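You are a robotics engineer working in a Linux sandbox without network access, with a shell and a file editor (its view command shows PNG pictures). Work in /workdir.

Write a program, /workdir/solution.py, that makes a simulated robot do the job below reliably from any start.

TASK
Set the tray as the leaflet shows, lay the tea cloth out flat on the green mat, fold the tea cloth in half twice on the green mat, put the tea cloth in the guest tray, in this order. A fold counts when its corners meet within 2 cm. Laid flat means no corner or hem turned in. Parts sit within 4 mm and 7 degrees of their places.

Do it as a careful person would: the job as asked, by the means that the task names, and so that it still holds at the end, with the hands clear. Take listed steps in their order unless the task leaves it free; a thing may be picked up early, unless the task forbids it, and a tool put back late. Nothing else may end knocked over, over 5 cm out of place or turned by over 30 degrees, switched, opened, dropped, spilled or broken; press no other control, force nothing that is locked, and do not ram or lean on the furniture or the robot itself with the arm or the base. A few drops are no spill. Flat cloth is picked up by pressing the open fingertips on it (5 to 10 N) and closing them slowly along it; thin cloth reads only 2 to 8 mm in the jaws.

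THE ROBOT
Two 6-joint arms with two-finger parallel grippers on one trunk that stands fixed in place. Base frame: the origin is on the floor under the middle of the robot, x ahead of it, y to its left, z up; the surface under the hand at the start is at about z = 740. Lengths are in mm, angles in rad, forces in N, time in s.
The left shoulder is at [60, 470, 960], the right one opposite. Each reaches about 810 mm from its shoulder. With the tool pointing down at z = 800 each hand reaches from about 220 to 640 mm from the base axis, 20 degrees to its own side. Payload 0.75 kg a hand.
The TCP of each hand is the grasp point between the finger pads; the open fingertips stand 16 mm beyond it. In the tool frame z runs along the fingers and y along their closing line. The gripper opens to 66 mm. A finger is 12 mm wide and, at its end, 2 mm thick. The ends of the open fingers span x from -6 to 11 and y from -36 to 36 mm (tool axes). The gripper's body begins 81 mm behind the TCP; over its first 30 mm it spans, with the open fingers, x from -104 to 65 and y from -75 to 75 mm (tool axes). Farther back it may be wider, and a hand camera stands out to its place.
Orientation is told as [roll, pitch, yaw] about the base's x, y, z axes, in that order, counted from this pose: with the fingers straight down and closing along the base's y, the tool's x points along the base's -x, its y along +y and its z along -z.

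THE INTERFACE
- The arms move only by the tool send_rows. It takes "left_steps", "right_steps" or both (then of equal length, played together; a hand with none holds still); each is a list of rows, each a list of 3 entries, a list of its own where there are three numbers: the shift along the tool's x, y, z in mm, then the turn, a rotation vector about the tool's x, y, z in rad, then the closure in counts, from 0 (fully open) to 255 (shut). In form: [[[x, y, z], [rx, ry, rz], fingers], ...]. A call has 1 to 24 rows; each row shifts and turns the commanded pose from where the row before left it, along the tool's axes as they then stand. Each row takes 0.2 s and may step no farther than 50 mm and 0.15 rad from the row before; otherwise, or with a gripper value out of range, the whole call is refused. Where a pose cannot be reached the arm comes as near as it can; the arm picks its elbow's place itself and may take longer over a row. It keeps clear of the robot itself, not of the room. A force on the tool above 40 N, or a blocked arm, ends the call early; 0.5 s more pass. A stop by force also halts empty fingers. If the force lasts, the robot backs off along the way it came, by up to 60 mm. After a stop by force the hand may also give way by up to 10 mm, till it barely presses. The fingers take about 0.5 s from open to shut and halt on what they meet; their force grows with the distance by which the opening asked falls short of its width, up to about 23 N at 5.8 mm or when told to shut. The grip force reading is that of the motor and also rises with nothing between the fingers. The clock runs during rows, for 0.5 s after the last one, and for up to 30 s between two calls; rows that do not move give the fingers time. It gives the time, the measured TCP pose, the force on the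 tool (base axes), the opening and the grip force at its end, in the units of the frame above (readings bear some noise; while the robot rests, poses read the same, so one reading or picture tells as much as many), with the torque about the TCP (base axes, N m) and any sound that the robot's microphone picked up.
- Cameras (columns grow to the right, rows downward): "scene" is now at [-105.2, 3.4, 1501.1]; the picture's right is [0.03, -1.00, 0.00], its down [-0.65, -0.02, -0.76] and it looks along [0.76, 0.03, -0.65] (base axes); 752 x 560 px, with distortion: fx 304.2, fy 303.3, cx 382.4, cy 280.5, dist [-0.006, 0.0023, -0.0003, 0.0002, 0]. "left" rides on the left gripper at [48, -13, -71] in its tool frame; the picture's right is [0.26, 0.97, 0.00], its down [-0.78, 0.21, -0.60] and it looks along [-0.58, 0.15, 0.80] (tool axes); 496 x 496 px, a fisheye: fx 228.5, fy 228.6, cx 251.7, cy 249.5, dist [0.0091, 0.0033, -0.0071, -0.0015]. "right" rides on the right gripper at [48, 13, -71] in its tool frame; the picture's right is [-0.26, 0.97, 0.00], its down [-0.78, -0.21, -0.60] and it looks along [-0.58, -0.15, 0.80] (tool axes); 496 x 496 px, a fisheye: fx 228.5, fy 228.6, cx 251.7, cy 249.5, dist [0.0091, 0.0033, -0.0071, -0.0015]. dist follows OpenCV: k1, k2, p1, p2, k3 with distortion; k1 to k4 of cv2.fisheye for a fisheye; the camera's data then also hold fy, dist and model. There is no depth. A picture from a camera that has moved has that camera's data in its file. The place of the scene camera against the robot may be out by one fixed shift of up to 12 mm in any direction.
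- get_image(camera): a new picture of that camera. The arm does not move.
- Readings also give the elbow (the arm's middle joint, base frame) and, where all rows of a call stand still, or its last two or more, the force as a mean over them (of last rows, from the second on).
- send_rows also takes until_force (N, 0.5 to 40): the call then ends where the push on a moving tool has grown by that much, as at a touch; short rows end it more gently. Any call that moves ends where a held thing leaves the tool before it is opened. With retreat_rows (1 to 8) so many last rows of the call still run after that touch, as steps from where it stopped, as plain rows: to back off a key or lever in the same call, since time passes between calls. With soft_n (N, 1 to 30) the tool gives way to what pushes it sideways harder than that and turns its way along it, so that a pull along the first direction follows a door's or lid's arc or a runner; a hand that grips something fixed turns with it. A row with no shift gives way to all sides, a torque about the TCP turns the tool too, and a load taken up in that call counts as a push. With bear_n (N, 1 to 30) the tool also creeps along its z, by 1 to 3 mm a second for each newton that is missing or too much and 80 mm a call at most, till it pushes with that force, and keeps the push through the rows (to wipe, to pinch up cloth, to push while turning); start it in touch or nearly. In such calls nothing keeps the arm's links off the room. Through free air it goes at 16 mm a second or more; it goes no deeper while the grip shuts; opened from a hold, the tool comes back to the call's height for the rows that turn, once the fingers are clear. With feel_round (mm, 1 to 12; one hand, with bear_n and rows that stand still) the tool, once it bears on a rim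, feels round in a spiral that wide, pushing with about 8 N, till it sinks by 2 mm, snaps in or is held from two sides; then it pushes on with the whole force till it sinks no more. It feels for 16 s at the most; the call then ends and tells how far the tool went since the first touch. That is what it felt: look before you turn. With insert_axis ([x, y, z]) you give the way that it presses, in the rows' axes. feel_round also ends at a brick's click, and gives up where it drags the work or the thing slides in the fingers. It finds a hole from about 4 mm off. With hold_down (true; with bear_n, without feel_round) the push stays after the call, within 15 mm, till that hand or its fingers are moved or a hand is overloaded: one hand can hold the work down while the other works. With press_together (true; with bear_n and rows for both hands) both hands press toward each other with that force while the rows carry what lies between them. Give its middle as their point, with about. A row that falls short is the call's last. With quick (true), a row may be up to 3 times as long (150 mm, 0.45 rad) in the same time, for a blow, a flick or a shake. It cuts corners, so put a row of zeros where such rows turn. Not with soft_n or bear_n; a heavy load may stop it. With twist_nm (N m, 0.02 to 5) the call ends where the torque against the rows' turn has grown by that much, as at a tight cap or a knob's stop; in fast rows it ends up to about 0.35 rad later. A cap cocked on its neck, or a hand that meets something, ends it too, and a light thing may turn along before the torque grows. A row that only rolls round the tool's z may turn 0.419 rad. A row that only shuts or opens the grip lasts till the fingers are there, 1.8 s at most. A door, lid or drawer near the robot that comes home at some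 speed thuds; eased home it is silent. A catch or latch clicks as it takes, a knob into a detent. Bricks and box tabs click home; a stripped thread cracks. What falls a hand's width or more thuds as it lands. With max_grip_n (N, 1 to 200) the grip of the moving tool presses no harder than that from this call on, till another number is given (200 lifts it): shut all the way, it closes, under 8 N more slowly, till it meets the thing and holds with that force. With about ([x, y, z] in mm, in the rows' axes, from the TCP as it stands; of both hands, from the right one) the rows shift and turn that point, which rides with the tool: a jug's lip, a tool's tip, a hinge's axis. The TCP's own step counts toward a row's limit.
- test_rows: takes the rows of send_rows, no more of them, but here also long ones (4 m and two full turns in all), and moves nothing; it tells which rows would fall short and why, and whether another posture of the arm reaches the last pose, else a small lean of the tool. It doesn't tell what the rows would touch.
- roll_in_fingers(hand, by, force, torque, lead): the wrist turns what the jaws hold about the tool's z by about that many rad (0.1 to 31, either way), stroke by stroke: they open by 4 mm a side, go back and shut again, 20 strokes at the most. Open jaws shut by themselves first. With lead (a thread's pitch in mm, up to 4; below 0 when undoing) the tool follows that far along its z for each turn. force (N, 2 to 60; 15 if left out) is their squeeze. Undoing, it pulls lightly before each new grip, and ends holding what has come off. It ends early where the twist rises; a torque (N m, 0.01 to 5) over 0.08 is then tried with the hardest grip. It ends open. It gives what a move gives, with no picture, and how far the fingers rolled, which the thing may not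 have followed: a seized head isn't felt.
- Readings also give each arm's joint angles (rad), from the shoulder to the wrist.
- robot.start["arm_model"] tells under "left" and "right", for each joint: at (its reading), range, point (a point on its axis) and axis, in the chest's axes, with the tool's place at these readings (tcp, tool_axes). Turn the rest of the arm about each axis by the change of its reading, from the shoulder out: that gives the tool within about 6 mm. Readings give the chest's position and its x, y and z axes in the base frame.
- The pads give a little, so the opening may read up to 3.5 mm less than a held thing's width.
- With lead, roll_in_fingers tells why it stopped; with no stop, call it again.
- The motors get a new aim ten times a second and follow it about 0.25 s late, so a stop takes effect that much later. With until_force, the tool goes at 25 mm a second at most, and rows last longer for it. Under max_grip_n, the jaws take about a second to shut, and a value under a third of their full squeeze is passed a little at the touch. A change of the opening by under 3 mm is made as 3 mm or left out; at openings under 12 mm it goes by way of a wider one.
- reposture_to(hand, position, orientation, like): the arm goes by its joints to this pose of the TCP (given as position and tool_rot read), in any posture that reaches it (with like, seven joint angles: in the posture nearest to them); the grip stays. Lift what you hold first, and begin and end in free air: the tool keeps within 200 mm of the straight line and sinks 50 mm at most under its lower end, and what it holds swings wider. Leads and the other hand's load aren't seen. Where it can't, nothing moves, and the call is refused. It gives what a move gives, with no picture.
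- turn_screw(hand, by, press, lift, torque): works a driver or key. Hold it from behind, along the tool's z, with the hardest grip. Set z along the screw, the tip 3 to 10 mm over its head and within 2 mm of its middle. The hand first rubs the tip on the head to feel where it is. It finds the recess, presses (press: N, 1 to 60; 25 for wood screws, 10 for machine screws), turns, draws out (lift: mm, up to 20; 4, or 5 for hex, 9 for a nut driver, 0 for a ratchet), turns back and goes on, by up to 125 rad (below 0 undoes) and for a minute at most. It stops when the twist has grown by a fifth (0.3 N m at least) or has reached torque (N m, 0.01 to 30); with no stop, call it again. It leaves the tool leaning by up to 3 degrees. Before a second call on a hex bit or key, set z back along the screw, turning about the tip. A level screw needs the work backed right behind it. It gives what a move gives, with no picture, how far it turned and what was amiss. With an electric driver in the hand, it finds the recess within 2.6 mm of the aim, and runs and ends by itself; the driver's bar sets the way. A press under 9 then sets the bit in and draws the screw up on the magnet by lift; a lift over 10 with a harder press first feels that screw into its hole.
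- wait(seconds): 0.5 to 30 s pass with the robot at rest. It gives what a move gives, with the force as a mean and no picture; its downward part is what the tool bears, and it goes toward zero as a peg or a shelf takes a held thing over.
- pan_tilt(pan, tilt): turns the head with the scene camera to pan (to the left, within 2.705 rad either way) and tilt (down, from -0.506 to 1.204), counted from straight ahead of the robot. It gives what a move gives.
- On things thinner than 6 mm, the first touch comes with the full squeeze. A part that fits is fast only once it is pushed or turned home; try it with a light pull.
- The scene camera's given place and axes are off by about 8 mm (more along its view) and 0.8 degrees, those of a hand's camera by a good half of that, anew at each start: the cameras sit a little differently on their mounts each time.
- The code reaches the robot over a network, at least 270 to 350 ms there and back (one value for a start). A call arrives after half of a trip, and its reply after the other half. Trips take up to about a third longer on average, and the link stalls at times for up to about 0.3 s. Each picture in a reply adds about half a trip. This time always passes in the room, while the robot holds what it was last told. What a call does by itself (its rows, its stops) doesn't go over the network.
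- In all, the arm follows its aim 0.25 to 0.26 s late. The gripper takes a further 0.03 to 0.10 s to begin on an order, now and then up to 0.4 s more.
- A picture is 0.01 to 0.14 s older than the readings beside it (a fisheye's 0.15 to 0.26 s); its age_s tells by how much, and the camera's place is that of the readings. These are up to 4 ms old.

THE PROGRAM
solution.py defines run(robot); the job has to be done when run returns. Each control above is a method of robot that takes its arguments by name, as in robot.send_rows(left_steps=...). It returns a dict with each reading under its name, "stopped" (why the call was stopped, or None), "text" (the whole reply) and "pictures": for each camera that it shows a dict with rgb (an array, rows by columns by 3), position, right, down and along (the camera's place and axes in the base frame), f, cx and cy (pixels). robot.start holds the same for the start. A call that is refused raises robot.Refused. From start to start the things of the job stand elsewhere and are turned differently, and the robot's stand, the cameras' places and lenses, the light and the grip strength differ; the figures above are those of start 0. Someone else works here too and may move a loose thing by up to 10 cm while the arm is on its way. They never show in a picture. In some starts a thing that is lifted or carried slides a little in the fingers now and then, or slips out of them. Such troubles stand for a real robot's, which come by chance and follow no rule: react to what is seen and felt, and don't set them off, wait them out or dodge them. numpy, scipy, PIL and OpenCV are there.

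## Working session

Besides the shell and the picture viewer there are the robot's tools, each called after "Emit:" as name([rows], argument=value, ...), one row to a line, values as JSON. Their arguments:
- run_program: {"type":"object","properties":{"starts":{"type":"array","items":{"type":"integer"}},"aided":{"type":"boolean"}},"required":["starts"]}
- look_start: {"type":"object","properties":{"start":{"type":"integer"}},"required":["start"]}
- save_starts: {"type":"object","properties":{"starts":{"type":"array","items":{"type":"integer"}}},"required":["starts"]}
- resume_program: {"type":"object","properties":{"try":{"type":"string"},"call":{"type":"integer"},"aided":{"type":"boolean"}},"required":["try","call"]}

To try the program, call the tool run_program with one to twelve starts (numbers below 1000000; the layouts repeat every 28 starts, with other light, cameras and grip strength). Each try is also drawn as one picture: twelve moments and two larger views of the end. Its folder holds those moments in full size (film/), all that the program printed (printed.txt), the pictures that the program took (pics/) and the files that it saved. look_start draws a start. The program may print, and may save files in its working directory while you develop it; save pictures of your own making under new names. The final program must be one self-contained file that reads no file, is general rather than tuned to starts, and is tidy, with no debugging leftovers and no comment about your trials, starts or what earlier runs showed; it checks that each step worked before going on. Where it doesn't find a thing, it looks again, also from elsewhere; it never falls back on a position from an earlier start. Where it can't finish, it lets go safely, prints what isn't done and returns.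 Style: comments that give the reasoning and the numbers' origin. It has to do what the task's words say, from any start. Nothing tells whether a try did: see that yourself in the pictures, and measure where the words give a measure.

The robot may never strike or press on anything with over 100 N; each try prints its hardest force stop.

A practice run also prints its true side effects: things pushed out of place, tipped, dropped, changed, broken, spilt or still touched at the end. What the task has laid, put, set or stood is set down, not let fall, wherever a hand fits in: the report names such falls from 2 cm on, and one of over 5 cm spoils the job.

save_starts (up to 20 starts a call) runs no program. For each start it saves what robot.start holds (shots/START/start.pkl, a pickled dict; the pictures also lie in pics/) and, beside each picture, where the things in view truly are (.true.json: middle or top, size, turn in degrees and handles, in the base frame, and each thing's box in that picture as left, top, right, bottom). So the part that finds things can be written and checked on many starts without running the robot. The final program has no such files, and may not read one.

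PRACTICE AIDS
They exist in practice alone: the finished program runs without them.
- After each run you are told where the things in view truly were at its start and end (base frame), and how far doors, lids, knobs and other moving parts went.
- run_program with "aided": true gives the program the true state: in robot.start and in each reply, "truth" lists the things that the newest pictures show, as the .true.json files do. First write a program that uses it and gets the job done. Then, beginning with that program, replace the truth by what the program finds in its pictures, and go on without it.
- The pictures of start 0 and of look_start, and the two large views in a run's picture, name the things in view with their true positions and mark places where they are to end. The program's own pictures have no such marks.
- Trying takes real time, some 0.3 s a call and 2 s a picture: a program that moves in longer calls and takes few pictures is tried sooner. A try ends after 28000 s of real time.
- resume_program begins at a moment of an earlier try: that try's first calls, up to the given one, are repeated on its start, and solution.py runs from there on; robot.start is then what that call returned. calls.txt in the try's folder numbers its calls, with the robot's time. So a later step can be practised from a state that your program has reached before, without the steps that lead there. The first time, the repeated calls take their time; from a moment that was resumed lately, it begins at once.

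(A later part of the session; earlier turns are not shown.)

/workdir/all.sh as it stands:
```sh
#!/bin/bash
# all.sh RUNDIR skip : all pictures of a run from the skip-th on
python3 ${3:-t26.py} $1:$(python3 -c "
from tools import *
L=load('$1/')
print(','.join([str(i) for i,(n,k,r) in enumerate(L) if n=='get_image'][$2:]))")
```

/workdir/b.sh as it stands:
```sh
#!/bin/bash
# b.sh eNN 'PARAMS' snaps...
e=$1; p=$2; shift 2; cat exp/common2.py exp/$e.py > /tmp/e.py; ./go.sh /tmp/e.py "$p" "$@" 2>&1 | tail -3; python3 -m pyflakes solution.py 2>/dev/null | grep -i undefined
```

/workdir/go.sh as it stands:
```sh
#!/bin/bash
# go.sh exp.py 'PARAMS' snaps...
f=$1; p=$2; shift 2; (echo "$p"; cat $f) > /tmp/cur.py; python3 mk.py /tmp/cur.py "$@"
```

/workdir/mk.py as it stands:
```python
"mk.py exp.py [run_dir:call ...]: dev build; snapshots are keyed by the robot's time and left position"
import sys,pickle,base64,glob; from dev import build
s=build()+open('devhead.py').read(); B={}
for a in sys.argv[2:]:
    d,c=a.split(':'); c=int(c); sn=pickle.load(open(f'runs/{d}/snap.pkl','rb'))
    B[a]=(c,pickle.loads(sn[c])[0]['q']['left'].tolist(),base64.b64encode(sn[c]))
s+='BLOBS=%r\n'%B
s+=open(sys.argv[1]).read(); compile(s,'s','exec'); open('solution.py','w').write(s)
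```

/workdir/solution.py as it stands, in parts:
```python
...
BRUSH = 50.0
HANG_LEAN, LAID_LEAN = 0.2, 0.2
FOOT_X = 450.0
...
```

```bash
cd /workdir && sed -i 's/^HANG_LEAN, LAID_LEAN = 0.2, 0.2/HANG_LEAN, LAID_LEAN = 1.3, 0.73/' src/84_folding.py && time python3 dry.py 2>&1 | grep -v "left'" | cut -c1-260
```

```text
0 [465.  30.] 388 -85.0 [[[0.01, -0.67], [0.49, 0.4]], [[-0.0, -0.66], [-0.57, 0.34]], [[-0.01, 0.66]]]
1 [465. -70.] 400 -100.0 [[[0.01, -0.67], [0.43, 0.34]], [[-0.0, -0.66], [-0.59, 0.32]], [[-0.01, 0.66]]]
2 [415.  80.] 310 -35.0 [("the right hand can't reach where the cloth has to go", ['first_fold:2189', 'go:2179', 'leaning:2206']), [[-0.02, 0.66]]]
3 [465. -70.] 396 -100.0 [[[0.01, -0.67], [0.43, 0.34]], [[-0.0, -0.66], [-0.59, 0.32]], [[-0.01, 0.66]]]
4 [465. -70.] 400 -100.0 [[[0.01, -0.67], [0.43, 0.34]], [[-0.0, -0.66], [-0.59, 0.32]], [[-0.01, 0.66]]]
5 [465. -70.] 374 -100.0 [[[0.01, -0.67], [0.43, 0.34]], [[0.1, -0.61], [-0.59, 0.32]], [[-0.01, 0.66]]]
6 [465.  30.] 338 -85.0 [[[0.01, -0.67], [0.49, 0.39]], [[-0.0, -0.66], [-0.57, 0.34]], [[-0.01, 0.66]]]
7 [515. -70.] 400 -100.0 [[[0.01, -0.67], [0.43, 0.34]], [[-0.01, -0.66], [-0.48, 0.4]], [[-0.01, 0.66]]]
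8 [465. -70.] 326 -104.0 [[[0.0, -0.54], [0.45, 0.35]], [[-0.0, -0.24], [-0.59, 0.32]], [[-0.01, 0.66]]]
9 [465.  30.] 394 -85.0 [[[0.01, -0.67], [0.49, 0.39]], [[-0.0, -0.66], [-0.57, 0.34]], [[-0.01, 0.66]]]
10 [465.  30.] 346 -85.0 [[[0.01, -0.67], [0.49, 0.39]], [[-0.0, -0.66], [-0.57, 0.34]], [[-0.01, 0.66]]]
11 [465. -70.] 386 -100.0 [[[0.01, -0.67], [0.43, 0.34]], [[-0.0, -0.66], [-0.59, 0.32]], [[-0.01, 0.66]]]
12 [465. -70.] 368 -100.0 [[[0.01, -0.67], [0.43, 0.34]], [[0.1, -0.61], [-0.59, 0.32]], [[-0.01, 0.66]]]
13 [465. -70.] 400 -100.0 [[[0.01, -0.67], [0.43, 0.34]], [[-0.0, -0.66], [-0.59, 0.32]], [[-0.01, 0.66]]]
14 [465. -70.] 400 -100.0 [[[0.01, -0.67], [0.43, 0.34]], [[-0.0, -0.66], [-0.59, 0.32]], [[-0.01, 0.66]]]
15 [ 415. -120.] 400 -100.0 [[[0.01, -0.67], [0.43, 0.34]], [[-0.0, -0.66], [-0.59, 0.32]], [[-0.01, 0.66]]]
16 [465.  30.] 352 -85.0 [[[0.01, -0.67], [0.49, 0.39]], [[-0.0, -0.66], [-0.57, 0.34]], [[-0.01, 0.66]]]
17 [465. -20.] 388 -100.0 [[[0.01, -0.67], [0.43, 0.34]], [[-0.0, -0.66], [-0.59, 0.32]], [[-0.01, 0.66]]]
18 [465.  30.] 400 -85.0 [[[0.01, -0.67], [0.49, 0.4]], [[-0.0, -0.66], [-0.57, 0.34]], [[-0.01, 0.66]]]
19 [465. -70.] 352 -100.0 [[[0.0, -0.61], [0.43, 0.34]], [[-0.06, -0.25], [-0.59, 0.32]], [[-0.01, 0.66]]]
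20 [465. -70.] 400 -100.0 [[[0.01, -0.67], [0.43, 0.34]], [[-0.0, -0.66], [-0.59, 0.32]], [[-0.01, 0.66]]]
21 [465. -70.] 400 -100.0 [[[0.01, -0.67], [0.43, 0.34]], [[-0.0, -0.66], [-0.59, 0.32]], [[-0.01, 0.66]]]
22 [465.  30.] 400 -85.0 [[[0.01, -0.67], [0.49, 0.4]], [[-0.0, -0.66], [-0.57, 0.34]], [[-0.01, 0.66]]]
23 [ 415. -170.] 346 -184.0 [("the left hand can't reach where the cloth has to go", ['first_fold:2185', 'go:2178', 'leaning:2206']), [[-0.01, 0.66]]]
24 [465. -70.] 338 -100.0 [[[0.01, -0.55], [0.43, 0.34]], [[-0.06, -0.25], [-0.59, 0.32]], [[-0.01, 0.66]]]
25 [ 415. -120.] 374 -106.0 [[[0.0, -0.54], [0.42, 0.32]], [[-0.04, -0.27], [-0.59, 0.32]], [[-0.01, 0.66]]]
26 [465. -70.] 400 -100.0 [[[0.01, -0.67], [0.43, 0.34]], [[-0.0, -0.66], [-0.59, 0.32]], [[-0.01, 0.66]]]
27 [465. -70.] 388 -100.0 [[[0.01, -0.67], [0.43, 0.34]], [[-0.0, -0.66], [-0.59, 0.32]], [[-0.01, 0.66]]]
real	0m19.513s
user	0m19.107s
sys	0m0.431s
```

```bash
cd /workdir && ./b.sh e71 'OLD=True;LIMIT=420' 085_start14:87 && grep -n "^LIMIT\|LIMIT=" solution.py | head; head -3 runs/103_start14/out.txt | cut -c1-200; grep SURVEY runs/103_start14/out.txt | cut -c1-120
```

```text
[87] RESUME 085_start14:87
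[89] SURVEY in t 205 area 0.96 lack 0.8 1.00 749.00 [[301, 99, 741], [310, -199, 741], [601, -196, 744], [601, 100, 743]] [298, 296, 300, 291, 421, 417]
[89] SNAP
[89] SURVEY in t 205 area 0.96 lack 0.8 1.00 749.00 [[301, 99, 741], [310, -199, 741], [601, -196, 744], [601, 100, 743]
[148] SURVEY second_fold t 364 area 0.25 box 158 155 0.28 763.00 [[465, -194, 751], [438, -190, 745], [451, -179, 741], 
```

```bash
cd /workdir && cat go.sh; ls -la solution.py; tail -5 solution.py | cut -c1-200; grep -n "LIMIT" solution.py | cut -c1-150
```

```text
#!/bin/bash
# go.sh exp.py 'PARAMS' snaps...
f=$1; p=$2; shift 2; (echo "$p"; cat $f) > /tmp/cur.py; python3 mk.py /tmp/cur.py "$@"
-rw-r--r-- 1 agent agent 138230 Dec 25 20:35 solution.py
    return min(BASKETS,key=lambda k:norm(np.array(BASKETS[k])-c[0]['centre'][:2])) if c else 7
BASKETS={0:(418,321),1:(386,236),2:(368,294),3:(369,230),4:(385,255),5:(374,207),6:(383,272),8:(382,160),9:(378,328),10:(401,279),11:(394,220),12:(373,202),13:(379,234),14:(394,307),15:(348,253),16:(3
@harness
def run(robot):
    A,extra=resume(robot); J=job(A,extra); J.fold_and_stow()
2492:        if J.arms.reply['time']>globals().get('LIMIT',1e9): raise TimeoutError
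2543:OLD=True;LIMIT=420
2559:        if self.arms.reply['time']>globals().get('LIMIT',1e9): raise TimeoutError
```

Emit:
resume_program(try="085_start14", call=87, aided=true)

```text
start 14: the program ran to its end; ended at 450 s after 95 calls; force stops 0; side effects: none; picture: runs/105_start14/film.png
truly, at the start (base frame, mm): drip bowl middle [545.0, 394.0, 755.0], turned 175.0 degrees; tea mug middle [604.0, 204.0, 777.0], turned -75.0 degrees; tea infuser middle [726.0, 281.0, 764.0], turned 142.0 degrees; mug lid middle [609.0, 306.0, 754.0], turned -152.0 degrees; tea cloth middle [392.0, 307.0, 760.0], its own corners [[312.0, 383.0, 750.0], [327.0, 214.0, 749.0], [462.0, 222.0, 745.0], [467.0, 399.0, 745.0]], 32% lying open; green mat top [465.0, -70.0, 740.0], turned -90.0 degrees; tray top [413.0, -400.0, 746.0], turned -90.0 degrees; bamboo basket middle [394.0, 307.0, 755.0], turned -87.0 degrees
truly, at the end (base frame, mm): drip bowl middle [545.0, 394.0, 755.0], turned 175.0 degrees; tea mug middle [604.0, 204.0, 777.0], turned -75.0 degrees; tea infuser middle [726.0, 281.0, 764.0], turned 142.0 degrees; mug lid middle [609.0, 306.0, 754.0], turned -152.0 degrees; tea cloth middle [394.0, -414.0, 753.0], its own corners [[451.0, -332.0, 753.0], [469.0, -350.0, 751.0], [453.0, -333.0, 747.0], [450.0, -340.0, 753.0]], 27% lying open; green mat top [465.0, -70.0, 740.0], turned -90.0 degrees; tray top [413.0, -400.0, 746.0], turned -90.0 degrees; guest tray middle [460.0, -400.0, 748.0], turned 180.0 degrees; bamboo basket middle [394.0, 307.0, 755.0], turned -87.0 degrees
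```

```bash
cd /workdir && cut -c1-260 runs/105_start14/out.txt | grep -v SNAP; ./all.sh runs/105_start14 0
```

```text
[87] RESUME 085_start14:87
[89] SURVEY in t 205 area 0.96 lack 0.8 1.00 749.00 [[301, 99, 741], [310, -199, 741], [601, -196, 744], [601, 100, 743]] [298, 296, 300, 291, 421, 417]
[89] > first_fold
[93] aim off [0.1, 0.2]
[95] press ('l', 'x 0.2 y 1.9 z 0.9 roll 0.0 tilt 0 F 5 up -2') ('r', 'x 2.5 y -1.4 z 1.6 roll -0.2 tilt 0 F 6 up -2')
[99] press ('l', 'x -1.0 y 2.0 z 0.9 roll 0.3 tilt 0 F 6 up -4')
[102] pinched [2.3, 2.4] [[332.0, 103.0, 741.0], [335.0, -195.0, 741.0], [574.0, -195.0, 744.0], [566.0, 104.0, 743.0]]
[105] {'left': np.float64(-6.8901958828444805), 'right': np.float64(3.148681001193694)}
[112] laid tips [[343, -41, 746], [609, -44, 751]] w [2.3, 2.3] C [[326, -169, 741], [624, -158, 746], [635, -150, 741], [335, -175, 741]] [298, 301, 11, 14] 769.00
[118] > second_fold
[120] raised tips [[363, -89, 852], [289, -640, 988]] w [2.3, 32.3] C [[313, -150, 747], [611, -155, 745], [622, -146, 741], [323, -151, 743]] [298, 299, 10, 14] 861.00
[125] under tips [[365, -90, 854], [346, -137, 759]] w [2.3, 66.0] C [[313, -149, 749], [611, -154, 745], [622, -146, 741], [323, -150, 744]] [298, 299, 10, 14] 864.00
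[130] shut tips [[365, -90, 855], [348, -137, 760]] w [2.3, 2.5] C [[309, -140, 753], [607, -156, 744], [617, -148, 741], [322, -135, 743]] [298, 295, 14, 13] 864.00
[139] foot goal [ 450.  -100.    -1.6] seen [ 452.4 -112.3   -1.7] -1.71 true [[284, -176, 896], [431, -187, 746], [445, -178, 741], [269, -167, 889]] [147, 176, 17, 17]
[143] down tips [[428, -50, 752], [413, -150, 752]] w [2.3, 2.5] C [[412, -175, 770], [426, -189, 747], [441, -179, 741], [403, -164, 770]] [20, 41, 14, 18] 774.00
[152] SURVEY second_fold t 371 area 0.24 box 151 156 0.26 769.00 [[448, -176, 757], [427, -189, 747], [443, -178, 741], [438, -177, 758]] [25, 5, 10, 19, 5, 16]
[152] packet [ 385.3 -108.3   -0.1] (array([151.5, 157. ]), 0.9612886069944219) in tray [210.7 -52.3] [373.7 107.6]
[152] > slide_packet
[161] SURVEY slide_packet t 404 area 0.24 box 165 156 0.27 768.00 [[485, -40, 748], [496, -60, 746], [485, -45, 741], [482, -48, 748]] [23, 4, 9, 19, 5, 18]
[161] packet [ 423.  -109.     1.5] (array([165.3, 156.7]), 0.9609578760306067) in tray [209.7 -90.4] [367.7  74.3]
[161] > into_tray
[168] press ('r', 'x -1.6 y -0.4 z 1.6 roll 5.8 tilt 6 F 9 up 2')
[172] tab tips [[289, 640, 983], [423, -163, 758]] w [60.0, 3.5] C [[479, -47, 747], [493, -67, 745], [482, -52, 741], [478, -56, 748]] [24, 6, 9, 19] 804.00
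[175] down tips [[289, 640, 983], [411, -460, 766]] w [60.0, 3.4] C [[449, -331, 753], [468, -348, 750], [452, -332, 747], [449, -339, 753]] [25, 8, 8, 23] 799.00
[182] SURVEY into_tray t 449 area 0.24 box 148 167 0.27 774.00 [[451, -332, 753], [469, -350, 751], [453, -333, 747], [450, -340, 753]] [25, 8, 8, 23, 2, 21]
[182] Traceback (most recent call last):
  File "solution.py", line 2462, in go
    try: f(Rec(robot))
         ~^^^^^^^^^^^^
  File "solution.py", line 2587, in run
    A,extra=resume(robot); J=job(A,extra); J.fold_and_stow()
                                           ~~~~~~~~~~~~~~~^^
  File "solution.py", line 2404, in fold_and_stow
    shape = self.survey()
  File "solution.py", line 2492, in survey
    if J.arms.reply['time']>globals().get('LIMIT',1e9): raise TimeoutError
                                                        ^^^^^^^^^^^^^^^^^^
TimeoutError

[182] real 413.82Traceback (most recent call last):
  File "<string>", line 3, in <module>
    L=load('runs/105_start14/')
  File "/workdir/tools.py", line 4, in load
    return pickle.load(open(glob.glob(f'/workdir/runs/{run}log.pkl' if run[-1]=='/' else f'/workdir/runs/{run}*/log.pkl')[0],'rb'))
                            ~~~~~~~~~~~~~~~~~~~~~~~~~~~~~~~~~~~~~~~~~~~~~~~~~~~~~~~~~~~~~~~~~~~~~~~~~~~~~~~~~~~~~~~~~~~~~^^^
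IndexError: list index out of range
Traceback (most recent call last):
  File "/workdir/t26.py", line 5, in <module>
    run,idx=spec.split(':'); run+='/'; L=load(run)
                                         ~~~~^^^^^
  File "/workdir/tools.py", line 4, in load
    return pickle.load(open(glob.glob(f'/workdir/runs/{run}log.pkl' if run[-1]=='/' else f'/workdir/runs/{run}*/log.pkl')[0],'rb'))
                            ~~~~~~~~~~~~~~~~~~~~~~~~~~~~~~~~~~~~~~~~~~~~~~~~~~~~~~~~~~~~~~~~~~~~~~~~~~~~~~~~~~~~~~~~~~~~~^^^
IndexError: list index out of range
```

```bash
cd /workdir && ./all.sh 105_start14 6
```

```text
(no output)
```

View /workdir/v/a.png

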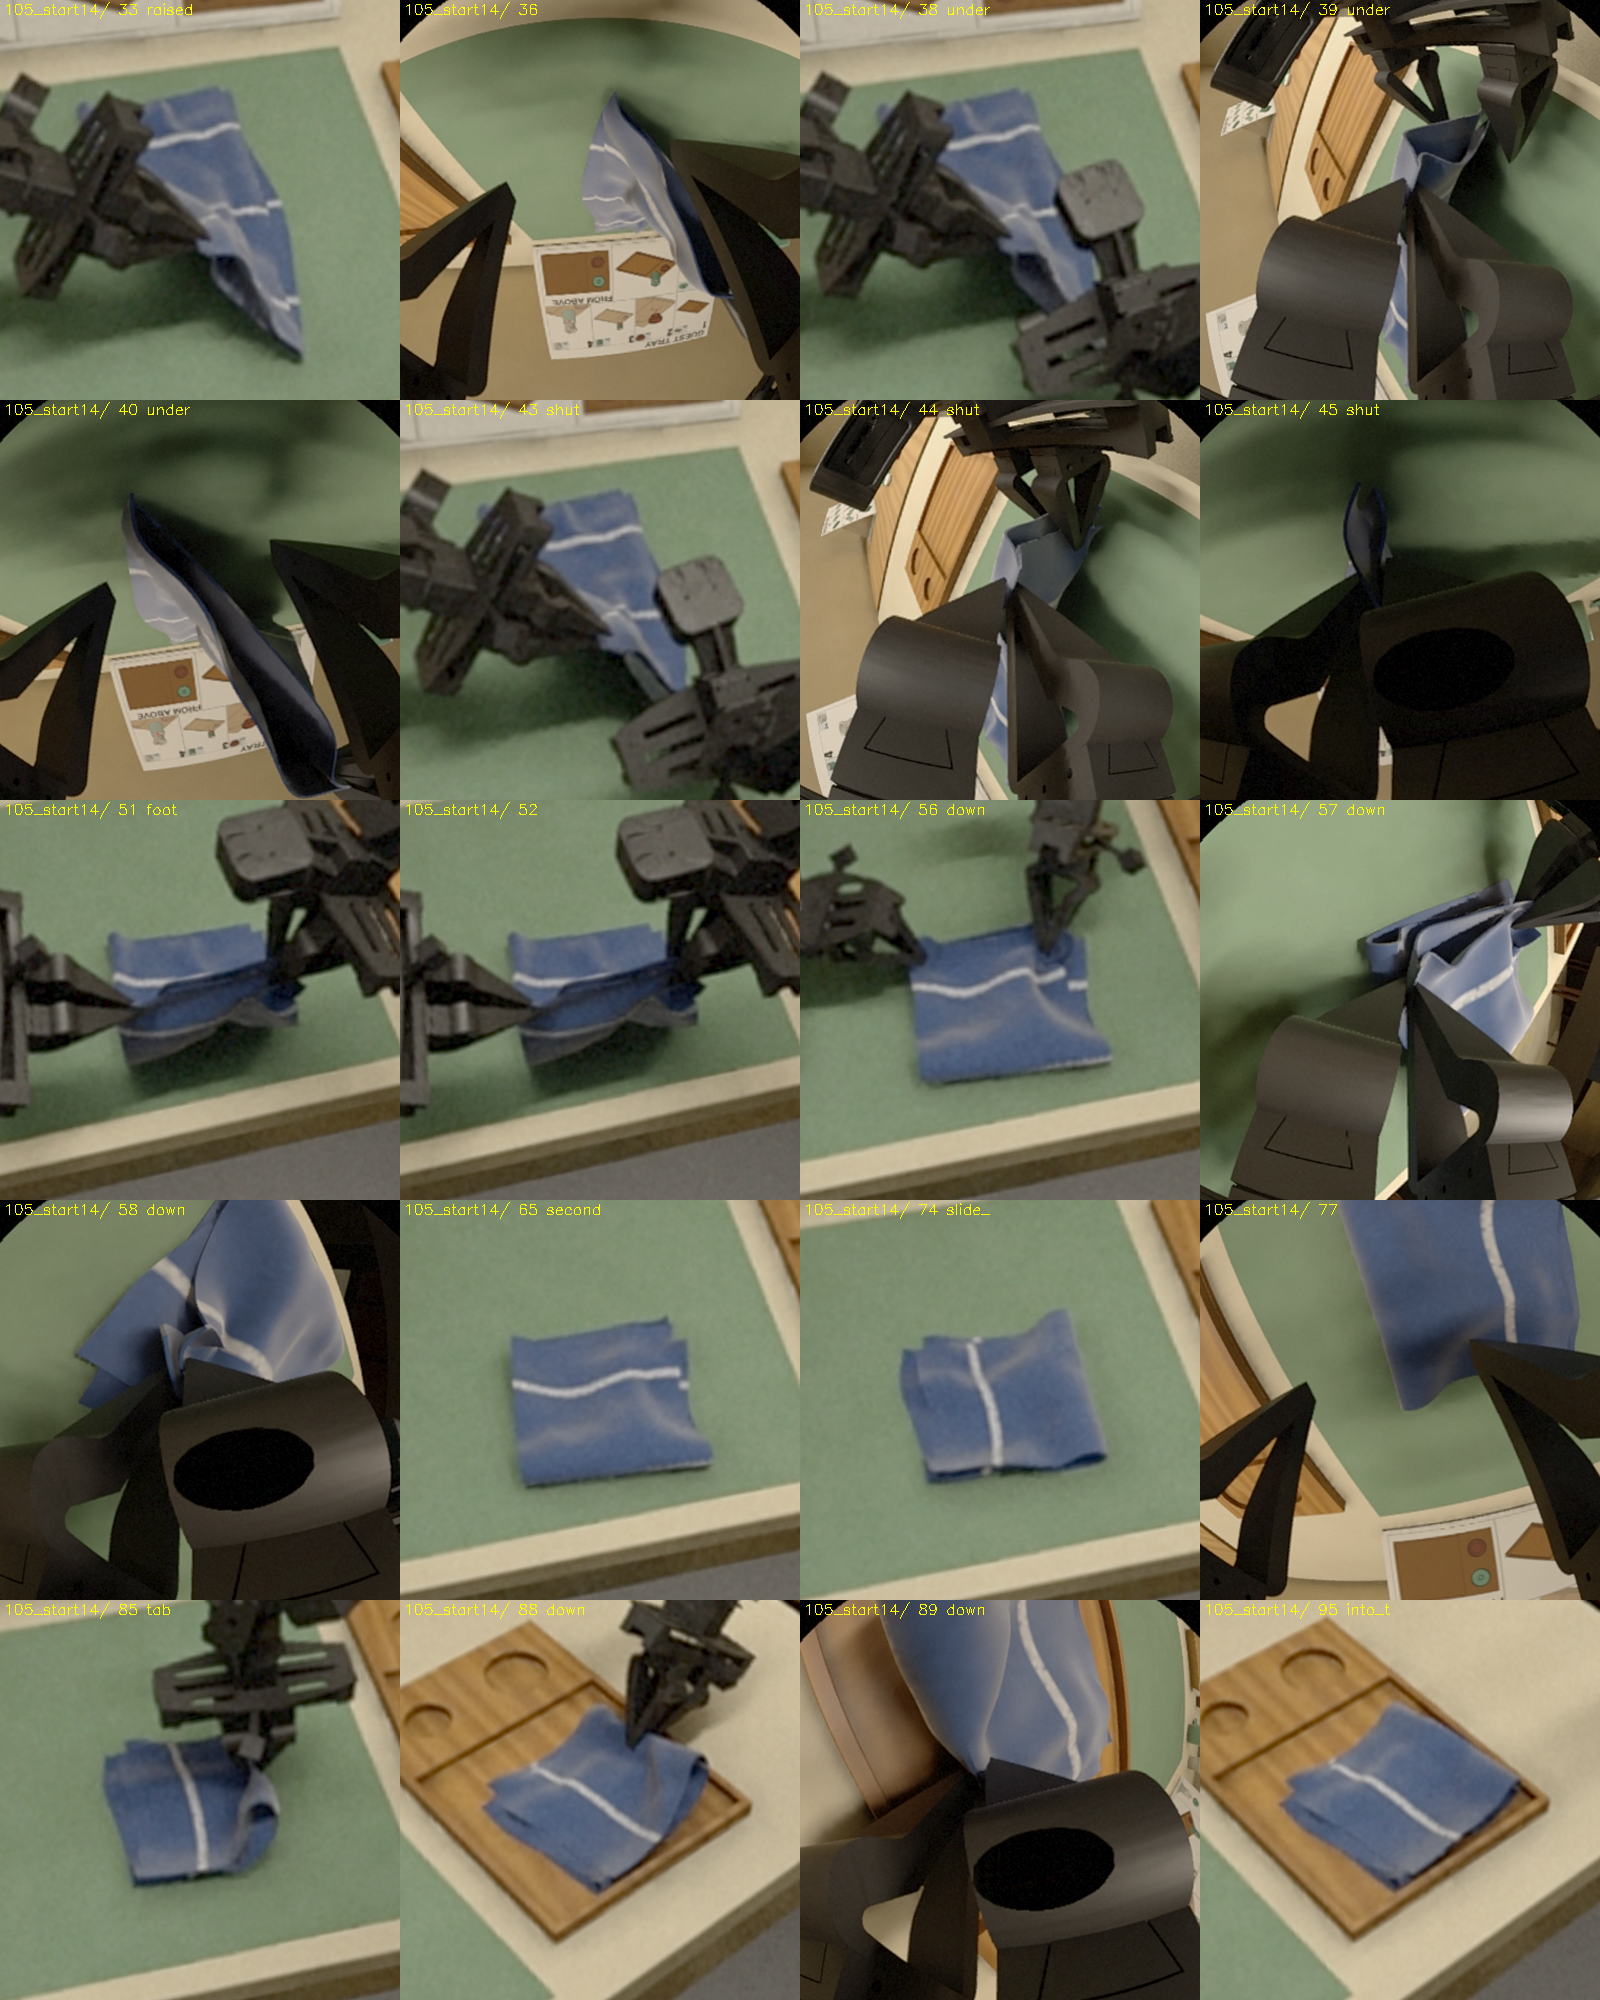

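```bash
cd /workdir && cat src/10_geometry.py | sed -n 1,155p; grep -n "laid\|{'left'\|pinched" runs/103_start14/out.txt | cut -c1-220
```

```text
import re
from contextlib import suppress
from itertools import product

import cv2
import numpy as np
from scipy.optimize import least_squares
from scipy.spatial.transform import Rotation

HANDS = ("left", "right")
SIDE = {"left": 1.0, "right": -1.0}
UP = np.array([0.0, 0.0, 1.0])
TABLE = 740.0                       # top of the table and of the mat


class Trouble(Exception):
    """A step could not be done; the text says which."""


class Crowded(Trouble):
    def __init__(self):
        super().__init__("the hands would touch each other")


# ---------------------------------------------------------------- geometry

def unit(v):
    v = np.asarray(v, float)
    return v / (np.linalg.norm(v, axis=-1, keepdims=True) + 1e-12)


def norm(v):
    return np.linalg.norm(v, axis=-1)


def at(xy, z):
    """The point(s) xy at height z."""
    xy = np.asarray(xy, float)[..., :2]
    return np.concatenate([xy, np.broadcast_to(np.asarray(z, float), xy.shape[:-1])[..., None]], -1)


def heading(angle):
    return np.stack([np.cos(angle), np.sin(angle)], -1)


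def bearing(v):
    return np.arctan2(v[..., 1], v[..., 0])


def wrap(angle, period=2 * np.pi):
    return (angle + period / 2) % period - period / 2


def turn(vector):
    return cv2.Rodrigues(np.asarray(vector, float))[0]


def turn_of(matrix):
    return Rotation.from_matrix(matrix).as_rotvec()


def about_z(a):
    c, s = np.cos(a), np.sin(a)
    return np.array([[c, -s, 0], [s, c, 0], [0, 0, 1.0]])


def about_y(a):
    c, s = np.cos(a), np.sin(a)
    return np.array([[c, 0, s], [0, 1.0, 0], [-s, 0, c]])


def tool_axes(yaw, tilt=0.0, toward=None):
    """Tool axes: fingers down, the hand camera looking along yaw, then the fingers
    swung by tilt toward the bearing `toward` (yaw itself if left out)."""
    toward = yaw if toward is None else toward
    swing = turn(tilt * np.array([np.sin(toward), -np.cos(toward), 0.0]))
    return swing @ about_z(yaw) @ np.diag([-1.0, 1.0, -1.0])


def yaw_of(axes):
    return bearing(axes[:, 1]) - np.pi / 2


def left_of(v):
    return np.stack([-v[..., 1], v[..., 0]], -1)


def rectangle(place, size):
    """Corners, counter-clockwise from the near right, of a rectangle at (x, y, yaw)."""
    signs = np.array([[-1, -1], [1, -1], [1, 1], [-1, 1]]) * np.asarray(size) / 2
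    return place[:2] + signs @ about_z(place[2])[:2, :2].T


def local(place, points):
    """Points in the axes of a thing at (x, y, yaw)."""
    return (np.asarray(points, float)[..., :2] - place[:2]) @ about_z(place[2])[:2, :2]


def world(place, points):
    return np.asarray(points, float) @ about_z(place[2])[:2, :2].T + place[:2]


# -------------------------------------------------------------- kinematics
# Lengths are those of robot.start["arm_model"] with all joints at zero. The
# reading's third joint is fixed and left out; the left arm's roll joints count
# the other way round.

SHOULDER = {"left": np.array([60.0, 470.0, 960.0]), "right": np.array([60.0, -470.0, 960.0])}
JOINT_SIGN = {"left": np.array([-1.0, 1, 1, -1, 1, -1]), "right": np.ones(6)}
UPPER_ARM = np.array([59.6, 0.0, 300.0])
FOREARM = 300.0
HAND = 199.7
# The joints' ranges less a margin; the elbow and the wrist also stay clear of straight.
JOINT_LOW = np.array([-2.9, -1.7, 0.47, -2.9, 0.2, -2.9])
JOINT_HIGH = np.array([2.9, 1.17, 3.0, 2.9, 2.1, 2.9])


def forward(hand, q):
    """TCP, tool axes, elbow and wrist at joint angles q."""
    upper = about_z(q[0]) @ about_y(q[1])
    fore = upper @ about_y(q[2])
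    axes = fore @ about_z(q[3]) @ about_y(q[4]) @ about_z(q[5])
    elbow = SHOULDER[hand] + upper @ UPPER_ARM
    wrist = elbow + FOREARM * fore[:, 2]
    return wrist + HAND * axes[:, 2], axes, elbow, wrist


def inverse(hand, position, axes):
    """Elbow-up joint angles for a pose, or None beyond the arm's length."""
    w = position - HAND * axes[:, 2] - SHOULDER[hand]
    a, kink = norm(UPPER_ARM), np.arctan2(UPPER_ARM[0], UPPER_ARM[2])
    cosine = (w @ w - a * a - FOREARM ** 2) / (2 * a * FOREARM)
    if abs(cosine) > 1:
        return None
    bend = np.arccos(cosine)
    q0 = np.arctan2(w[1], w[0])
    q1 = (np.arctan2(norm(w[:2]), w[2]) - kink
          - np.arctan2(FOREARM * np.sin(bend), a + FOREARM * cosine))
    q2 = bend + kink
    m = (about_z(q0) @ about_y(q1 + q2)).T @ axes
    return np.array([q0, q1, q2, np.arctan2(m[1, 2], m[0, 2]),
                     np.arccos(np.clip(m[2, 2], -1, 1)), np.arctan2(m[2, 1], -m[2, 0])])


def camera_mount(hand):
    """Nominal place and axes (right, down, along) of a hand camera in its tool frame."""
    s = SIDE[hand]
    along = unit([-0.5767, 0.1528 * s, 0.8025])
    right = np.array([0.256 * s, 0.9667, 0.0])
    right = unit(right - along * (right @ along))
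    return np.array([48.0, -12.7 * s, -70.7]), np.stack([right, np.cross(along, right), along], 1)


MOUNT = {hand: camera_mount(hand) for hand in HANDS}

7:[98] pinched [2.3, 2.3] [[328.0, 101.0, 741.0], [338.0, -197.0, 741.0], [574.0, -194.0, 744.0], [566.0, 104.0, 743.0]]
8:[101] {'left': np.float64(-2.478685898181425), 'right': np.float64(-2.470039987764693)}
```

```bash
cd /workdir && cat src/40_arms.py
```

```text
# ------------------------------------------------------------------ motion
# A joint comes to rest short of its aim by its friction, and the shoulder and elbow sag.
# Both were read off joint angles against commands and are added to the aim beforehand.

FRICTION = np.array([2.3, 12.5, 7.0, 2.5, 3.0, 2.5]) * 1e-3     # rad
TAKE_UP = np.array([2.0, 2.0, 5.0, 4.0, 4.0, 4.0]) * 1e-3       # travel over which it is added
STIFFNESS = 2.0                         # N per mm that the aim lies below a surface
FULL_OPEN = 66.0
FAST, STEADY, SLOW = 34.0, 20.0, 8.0    # mm a row
TRUNK_FRONT, TRUNK_SIDE = 183.0, 330.0  # the robot keeps its wrists out of this space
TURN_ARM = 300.0                        # a turn of 1 rad counts as so many mm of path


def sag(hand, q):
    elbow, wrist = (norm((p - SHOULDER[hand])[:2]) for p in forward(hand, q)[2:])
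    return np.array([0, 2.3e-5 * (elbow + 1.4 * wrist), 2.7e-5 * (wrist - elbow), 0, 0, 0])


def resampled(rows, at_these, given_at):
    return np.stack([np.interp(at_these, given_at, column) for column in rows.T], 1)


def between(a, b, share):
    """The pose that share of the way from pose a to pose b."""
    return a[0] + share * (b[0] - a[0]), a[1] @ turn(share * turn_of(a[1].T @ b[1]))


class Arms:
    """Both arms in the calibrated frame. A pose is (fingertips' middle, tool axes)."""

    def __init__(self, robot):
        self.robot = robot
        self.calibration = Calibration(np.zeros(3), np.zeros(3))
        self.q, self.opening, self.force = {}, {}, {}
        self._read(robot.start)
        self.aim = {hand: self.q[hand] - sag(hand, self.q[hand]) for hand in HANDS}
        self.closure = {hand: 0 for hand in HANDS}

    def _read(self, reply):
        self.reply = reply
        for hand in HANDS:
            axes = Rotation.from_euler("xyz", reply[hand + "_tool_rot"]).as_matrix() @ tool_axes(0.0)
            q = inverse(hand, np.array(reply[hand + "_position"], float), axes)
            read = np.array(reply[hand + "_joint angles"])[[0, 1, 3, 4, 5, 6]] * JOINT_SIGN[hand]
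            self.q[hand] = q if q is not None and abs(q - read).max() < 0.02 else read
            self.opening[hand] = reply[hand + "_grip_width"]
            self.force[hand] = np.array(reply.get(hand + "_mean force", reply[hand + "_contact_force"]))

    def pose(self, hand, q=None):
        position, axes = self.calibration.tool(hand, self.q[hand] if q is None else q)
        return position + axes @ TIP, axes

    def joints(self, hand, pose):
        return self.calibration.joints(hand, pose[0] - pose[1] @ TIP, pose[1])

    def look(self, camera):
        view = View(camera, self.robot.get_image(camera=camera)["pictures"][camera])
        view.opening = self.opening.get(camera)
        view.image *= self.calibration.gain.get(camera, 1)
        return self.calibration.place(view)

    def _send(self, aims, **options):
        """Play joint aims, one a row and hand. Returns whether a force that was asked for stopped it."""
        count = len(next(iter(aims.values())))
        size, first = int(np.ceil(count / np.ceil(count / 24))), 0
        held = {hand: self.opening[hand] for hand in aims if self.holds(hand) and aims[hand][-1][1] == 255}
        while first < count:
            chunks = {hand: series[first:first + size] for hand, series in aims.items()}
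            try:
                reply = self.robot.send_rows(**{hand + "_steps": self._rows(hand, chunks[hand]) for hand in aims}, **options)
            except self.robot.Refused as refusal:
                raise Trouble("a move was refused: %s" % refusal) from None
            self._read(reply)
            for hand in aims:
                self.aim[hand], self.closure[hand] = chunks[hand][-1]
            stopped = reply["stopped"]
            if stopped:
                for hand in aims:       # a stop sets the command to the measured pose
                    self.aim[hand] = self.q[hand].copy()
                if "as was asked" in stopped:
                    return True
                # Cloth that only brushes a pad counts as a thing that got lost, too.
                if "left the tool" not in stopped or any(self.opening[hand] < max(0.6, width - 12) for hand, width in held.items()):
                    raise Trouble("a move was " + stopped.split(";")[0])
                first += max(int(re.search(r"row (\d+)", stopped)[1]) - 2, 1)
                continue
            short = re.findall(r"short by ([\d.]+) mm", reply["text"])
            if short:
                for hand in aims:       # the command now lies where the arm got to
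                    self.aim[hand] = self.q[hand] - sag(hand, self.q[hand])
                if max(map(float, short)) > 12:
                    raise Trouble("an arm fell short of its aim")
            first += size
        return False

    def _rows(self, hand, aims):
        poses = [forward(hand, aim)[:2] for aim in [self.aim[hand]] + [aim for aim, _ in aims]]
        return [[((b[0] - a[0]) @ a[1]).round(3).tolist(), turn_of(a[1].T @ b[1]).round(5).tolist(), int(closure)]
                for a, b, (_, closure) in zip(poses, poses[1:], aims)]

    def holds(self, hand):
        return self.closure[hand] == 255 and self.opening[hand] > 0.6

    def _track(self, hand, poses, lengths, shares):
        """Joint angles now and at those shares of a chain of straight lines from the present pose."""
        chain = [self.pose(hand)] + poses
        ends = np.r_[0, np.cumsum(lengths)]
        track = [self.q[hand]]
        for s in shares * ends[-1]:
            i = min(np.searchsorted(ends, s, "right"), len(poses)) - 1
            track.append(self.joints(hand, between(chain[i], chain[i + 1], (s - ends[i]) / lengths[i])))
        if track[-1] is None:
            raise Trouble("the %s hand can't reach %s" % (hand, poses[-1][0].round()))
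        # Where the line leaves the arm's range, the joints go straight across the gap.
        known = [i for i, q in enumerate(track) if q is not None]
        return resampled(np.array([track[i] for i in known]), np.arange(len(track)), known)

    def _parts(self, hand, track, spin):
        """Into how many rows each step of a track has to be cut. A wrist that has to spin round
        swings the hand off its line, so it may do so only when empty and high up."""
        poses = [forward(hand, q)[:2] for q in track]
        jumps = abs(np.diff(track, axis=0)).max(1)
        if not spin and any(jump > 1.2 and (self.holds(hand) or pose[0][2] < 880) for jump, pose in zip(jumps, poses)):
            raise Trouble("a wrist would have to spin round on the way")
        return np.ceil([max(norm(b[0] - a[0]) / 41, norm(turn_of(a[1].T @ b[1])) / 0.125, jump / (0.1 if jump > 1.2 else 0.4), 1)
                        for a, b, jump in zip(poses, poses[1:], jumps)])

    def _lengths(self, hand, poses):
        chain = [self.pose(hand)] + poses
        return [max(norm(b[0] - a[0]), TURN_ARM * norm(turn_of(a[1].T @ b[1])), 1e-3)
                for a, b in zip(chain, chain[1:])]

    def move(self, paths, speed=FAST, opening=None, free=True, spin=False, **options):
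        """Move hands through poses: paths is {hand: pose or list of poses}. Paths with equally
        many poses keep step. opening is one width, or two between which it changes on the way.
        free says that the hands end clear of everything."""
        paths = {hand: path if isinstance(path, list) else [path] for hand, path in paths.items()}
        lengths = {hand: self._lengths(hand, path) for hand, path in paths.items()}
        if len({len(path) for path in paths.values()}) == 1:
            lengths = dict.fromkeys(paths, np.max(list(lengths.values()), 0))
        length = max(sum(legs) for legs in lengths.values())
        # Ease in and out, so that nothing swings and the joints end on their friction's edge.
        pace = np.ones(int(np.ceil(length / speed)))
        if length > 8:
            pace = np.r_[0.5, pace[1:], 0.55, 0.25]
        shares = np.cumsum(pace) / pace.sum()
        tracks = {hand: self._track(hand, path, lengths[hand], shares) for hand, path in paths.items()}
        rows = np.r_[0, np.cumsum(np.max([self._parts(hand, track, spin) for hand, track in tracks.items()], 0))]
        shares = np.interp(np.arange(rows[-1]) + 1, rows, np.r_[0, shares])
        tracks = {hand: resampled(track, np.arange(rows[-1]) + 1, rows) for hand, track in tracks.items()}
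        aims, leans = {}, {}
        for hand, track in tracks.items():
            closures = [self.closure[hand] if opening is None else
                        self.counts(np.interp(share, (0, 1), np.broadcast_to(opening, 2))) for share in shares]
            before = self.q[hand]
            lean = np.clip((self.aim[hand] + sag(hand, before) - before) / FRICTION, -1, 1)
            aims[hand], sure = [], np.zeros(6)
            for q, closure in zip(track, closures):
                lean = np.clip(lean + (q - before) / TAKE_UP, -1, 1)
                sure = np.where((q - before) * lean >= 0, sure + abs(q - before), 0)
                aims[hand].append((q - sag(hand, q) + lean * FRICTION, closure))
                before = q
            leans[hand] = lean, sure > 2 * TAKE_UP
        gaps = [hands_apart([self.pose(hand, tracks[hand][i] if hand in tracks else None) for hand in HANDS])
                for i in range(len(shares))]
        if min(gaps) < min(-4.0, gaps[0] - 1):      # the model is some 15 mm too fat
            raise Crowded()
        stopped = self._send(aims, **options)
        if free and not stopped:
            # What a joint still lacks is a steady error of the aim; later moves make up for it.
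            for hand, (lean, moved) in leans.items():
                resting = self.q[hand] - sag(hand, self.q[hand]) + lean * FRICTION
                self.aim[hand] = np.where(moved, resting, self.aim[hand])
        return stopped

    def centre(self, targets, offset=np.zeros(3), within=0.7):
        """Bring the fingertips, or a point at that offset from them in the tool's axes, over
        {hand: (x, y)}. Only the arm's foot and the wrist turn: they have little friction."""
        def spot(hand, q):
            position, axes = self.calibration.tool(hand, q)
            return (position + axes @ (TIP + offset))[:2]

        for _ in range(4):
            aims = {}
            for hand, target in targets.items():
                here = spot(hand, self.q[hand])
                if norm(target[:2] - here) > within:
                    joints = np.eye(6)[[0, 4]]
                    levers = np.array([spot(hand, self.q[hand] + 1e-3 * j) - here for j in joints]) / 1e-3
                    change = np.linalg.solve(levers.T, target[:2] - here) @ joints
                    aims[hand] = [(self.aim[hand] + np.clip(1.1 * change, -0.03, 0.03), self.closure[hand])]
            if not aims:
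                break
            self._send(aims)

    @staticmethod
    def counts(opening):
        return int(round(255 * (1 - np.clip(opening / FULL_OPEN, 0, 1))))

    def grip(self, hands, openings, **options):
        """Rows that stand still and take the fingers through these openings (mm)."""
        self._send({hand: [(self.aim[hand], self.counts(w)) for w in openings] for hand in hands}, **options)

    def glide(self, hands, openings):
        """The same at an even 0.2 s a row: a slight roll to and fro keeps rows from waiting."""
        roll = np.array([0, 0, 0, 0, 0, 0.002])
        aims = {hand: self.aim[hand] for hand in hands}
        self._send({hand: [(aims[hand] + i % 2 * roll, self.counts(w)) for i, w in enumerate(openings)] for hand in hands})

    def press(self, hands, force):
        """With the fingertips on something, shift their aim until they push with about that force.
        Returns how far each aim was raised."""
        raised = dict.fromkeys(hands, 0.0)
        for _ in range(5):
            aims = {}
            for hand in hands:
                step = np.clip((self.force[hand][2] - force) / STIFFNESS, -4, 3)
                position, axes = forward(hand, self.aim[hand])[:2]
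                aim = inverse(hand, position + step * UP, axes)
                if abs(step) > 1.2 and aim is not None:
                    aims[hand] = [(aim, self.closure[hand])]
                    raised[hand] += step
            if not aims:
                break
            self._send(aims)
        return raised

    def reaches(self, hand, pose):
        """Whether the pose leaves every joint room for corrections."""
        q = self.joints(hand, pose)
        if q is None or (q < JOINT_LOW + 0.09).any() or (q > JOINT_HIGH - 0.06).any():
            return False
        wrist = forward(hand, q)[3]
        return wrist[0] > TRUNK_FRONT or abs(wrist[1]) > TRUNK_SIDE

    def swung(self, hand, point, axes, least=0.0, most=1.3):
        """A pose at point: these axes with the fingers swung away from the shoulder (close by,
        toward it) just as far as the reach needs. None if there is none."""
        outward = bearing(point - SHOULDER[hand])
        for tilt in sorted(np.arange(least - 0.6, most + 1e-6, 0.03), key=lambda tilt: abs(tilt - least)):
            pose = np.array(point, float), turn(tilt * np.array([np.sin(outward), -np.cos(outward), 0])) @ axes
            if self.reaches(hand, pose):
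                return pose
        return None

    def reaching(self, hand, point, yaw=None, least=0.0, most=1.0):
        """The same from upright fingers."""
        yaw = bearing(point - SHOULDER[hand]) if yaw is None else yaw
        return self.swung(hand, point, tool_axes(yaw), least, most)

    def shift(self, hands, ways, speed):
        """Move hands through the offsets ways(tool axes) from where they are, as far as they reach."""
        paths = {}
        for hand in hands:
            point, axes = self.pose(hand)
            path = [self.swung(hand, point + way, axes) for way in ways(axes)]
            if any(path):
                paths[hand] = [pose for pose in path if pose]
        if paths:
            self.move(paths, speed)

    def parked(self, hand):
        """Beside the table's middle, where the hand hides nothing from the scene camera."""
        return np.array([290.0, 640.0 * SIDE[hand], 985.0]), tool_axes(0.0)

    def park(self, hands=HANDS):
        paths = {}
        for hand in hands:
            position, axes = self.pose(hand)
            # Up first: at 900 the fingertips clear all that stands on the table.
            rise = self.swung(hand, at(position, 900.0), axes) if position[2] < 880 else None
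            paths[hand] = ([rise] if rise else []) + [self.parked(hand)]
        # Hands that are in each other's way go one by one; where rising would meet, straight out.
        for order in ([hands], [hands[:1], hands[1:]], [hands[1:], hands[:1]]):
            for first in (0, -1):
                try:
                    for group in filter(None, order):
                        self.move({hand: paths[hand][first:] for hand in group}, spin=True)
                    return
                except Crowded:
                    pass
        raise Crowded()


def calibrate(arms):
    """Find mat and tray, and fit the errors of arms and cameras."""
    arms.park()
    for pan, tilt in ((0.0, 0.85), (0.0, 0.7), (0.25, 0.95), (-0.25, 0.95)):
        arms.robot.pan_tilt(pan=pan, tilt=tilt)
        arms.robot.wait(seconds=0.5)
        scene = arms.look("scene")
        mat, tray = find_mat_and_tray(scene)
        if mat is not None and tray is not None:
            break
    else:
        raise Trouble("the green mat or the guest tray was not found")
    calibration = arms.calibration = Calibration(mat, tray)
    views = {"scene": [scene], "left": [], "right": []}
    # Each hand looks at the edges from places and turns that move every joint. Entries:
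    # x from the mat's middle, y from it toward the hand's side, height, yaw inward, tilt.
    near_mat = [(-160, 40, 980, 0.2, 0.0), (-60, 20, 900, 0.9, 0.4), (-150, 0, 890, -0.1, 0.0)]
    aside = [(-130, 290, 960, 0.5, 0.0), (0, 270, 900, 0.8, 0.0), (-140, 250, 900, 0.0, 0.35)]
    for first in HANDS:
        for stations in zip(near_mat, aside):
            poses = {}
            for hand in HANDS:
                x, y, z, yaw, tilt = stations[hand != first]
                point = at(mat[:2] + [x, y * SIDE[hand]], z)
                point[0] = np.clip(point[0], 280, 430)      # short of the leaflet
                poses[hand] = arms.reaching(hand, point, -yaw * SIDE[hand], tilt)
            arms.move({hand: pose for hand, pose in poses.items() if pose})
            arms.grip(HANDS, [FULL_OPEN])
            for hand in HANDS:
                views[hand].append(arms.look(hand))
    for series in views.values():
        calibration.balance(series)
        for view in series:
            calibration.add(view, ["mat", "tray"] + ["fingers"] * (view.name in HANDS))
    fitted = calibration.solve()
    for hand in HANDS:
        if fitted.get((hand, "mat"), 0) < 200 or fitted.get((hand, "fingers"), 0) < 100:
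            raise Trouble("the %s hand's camera could not be calibrated" % hand)
    return fitted
```

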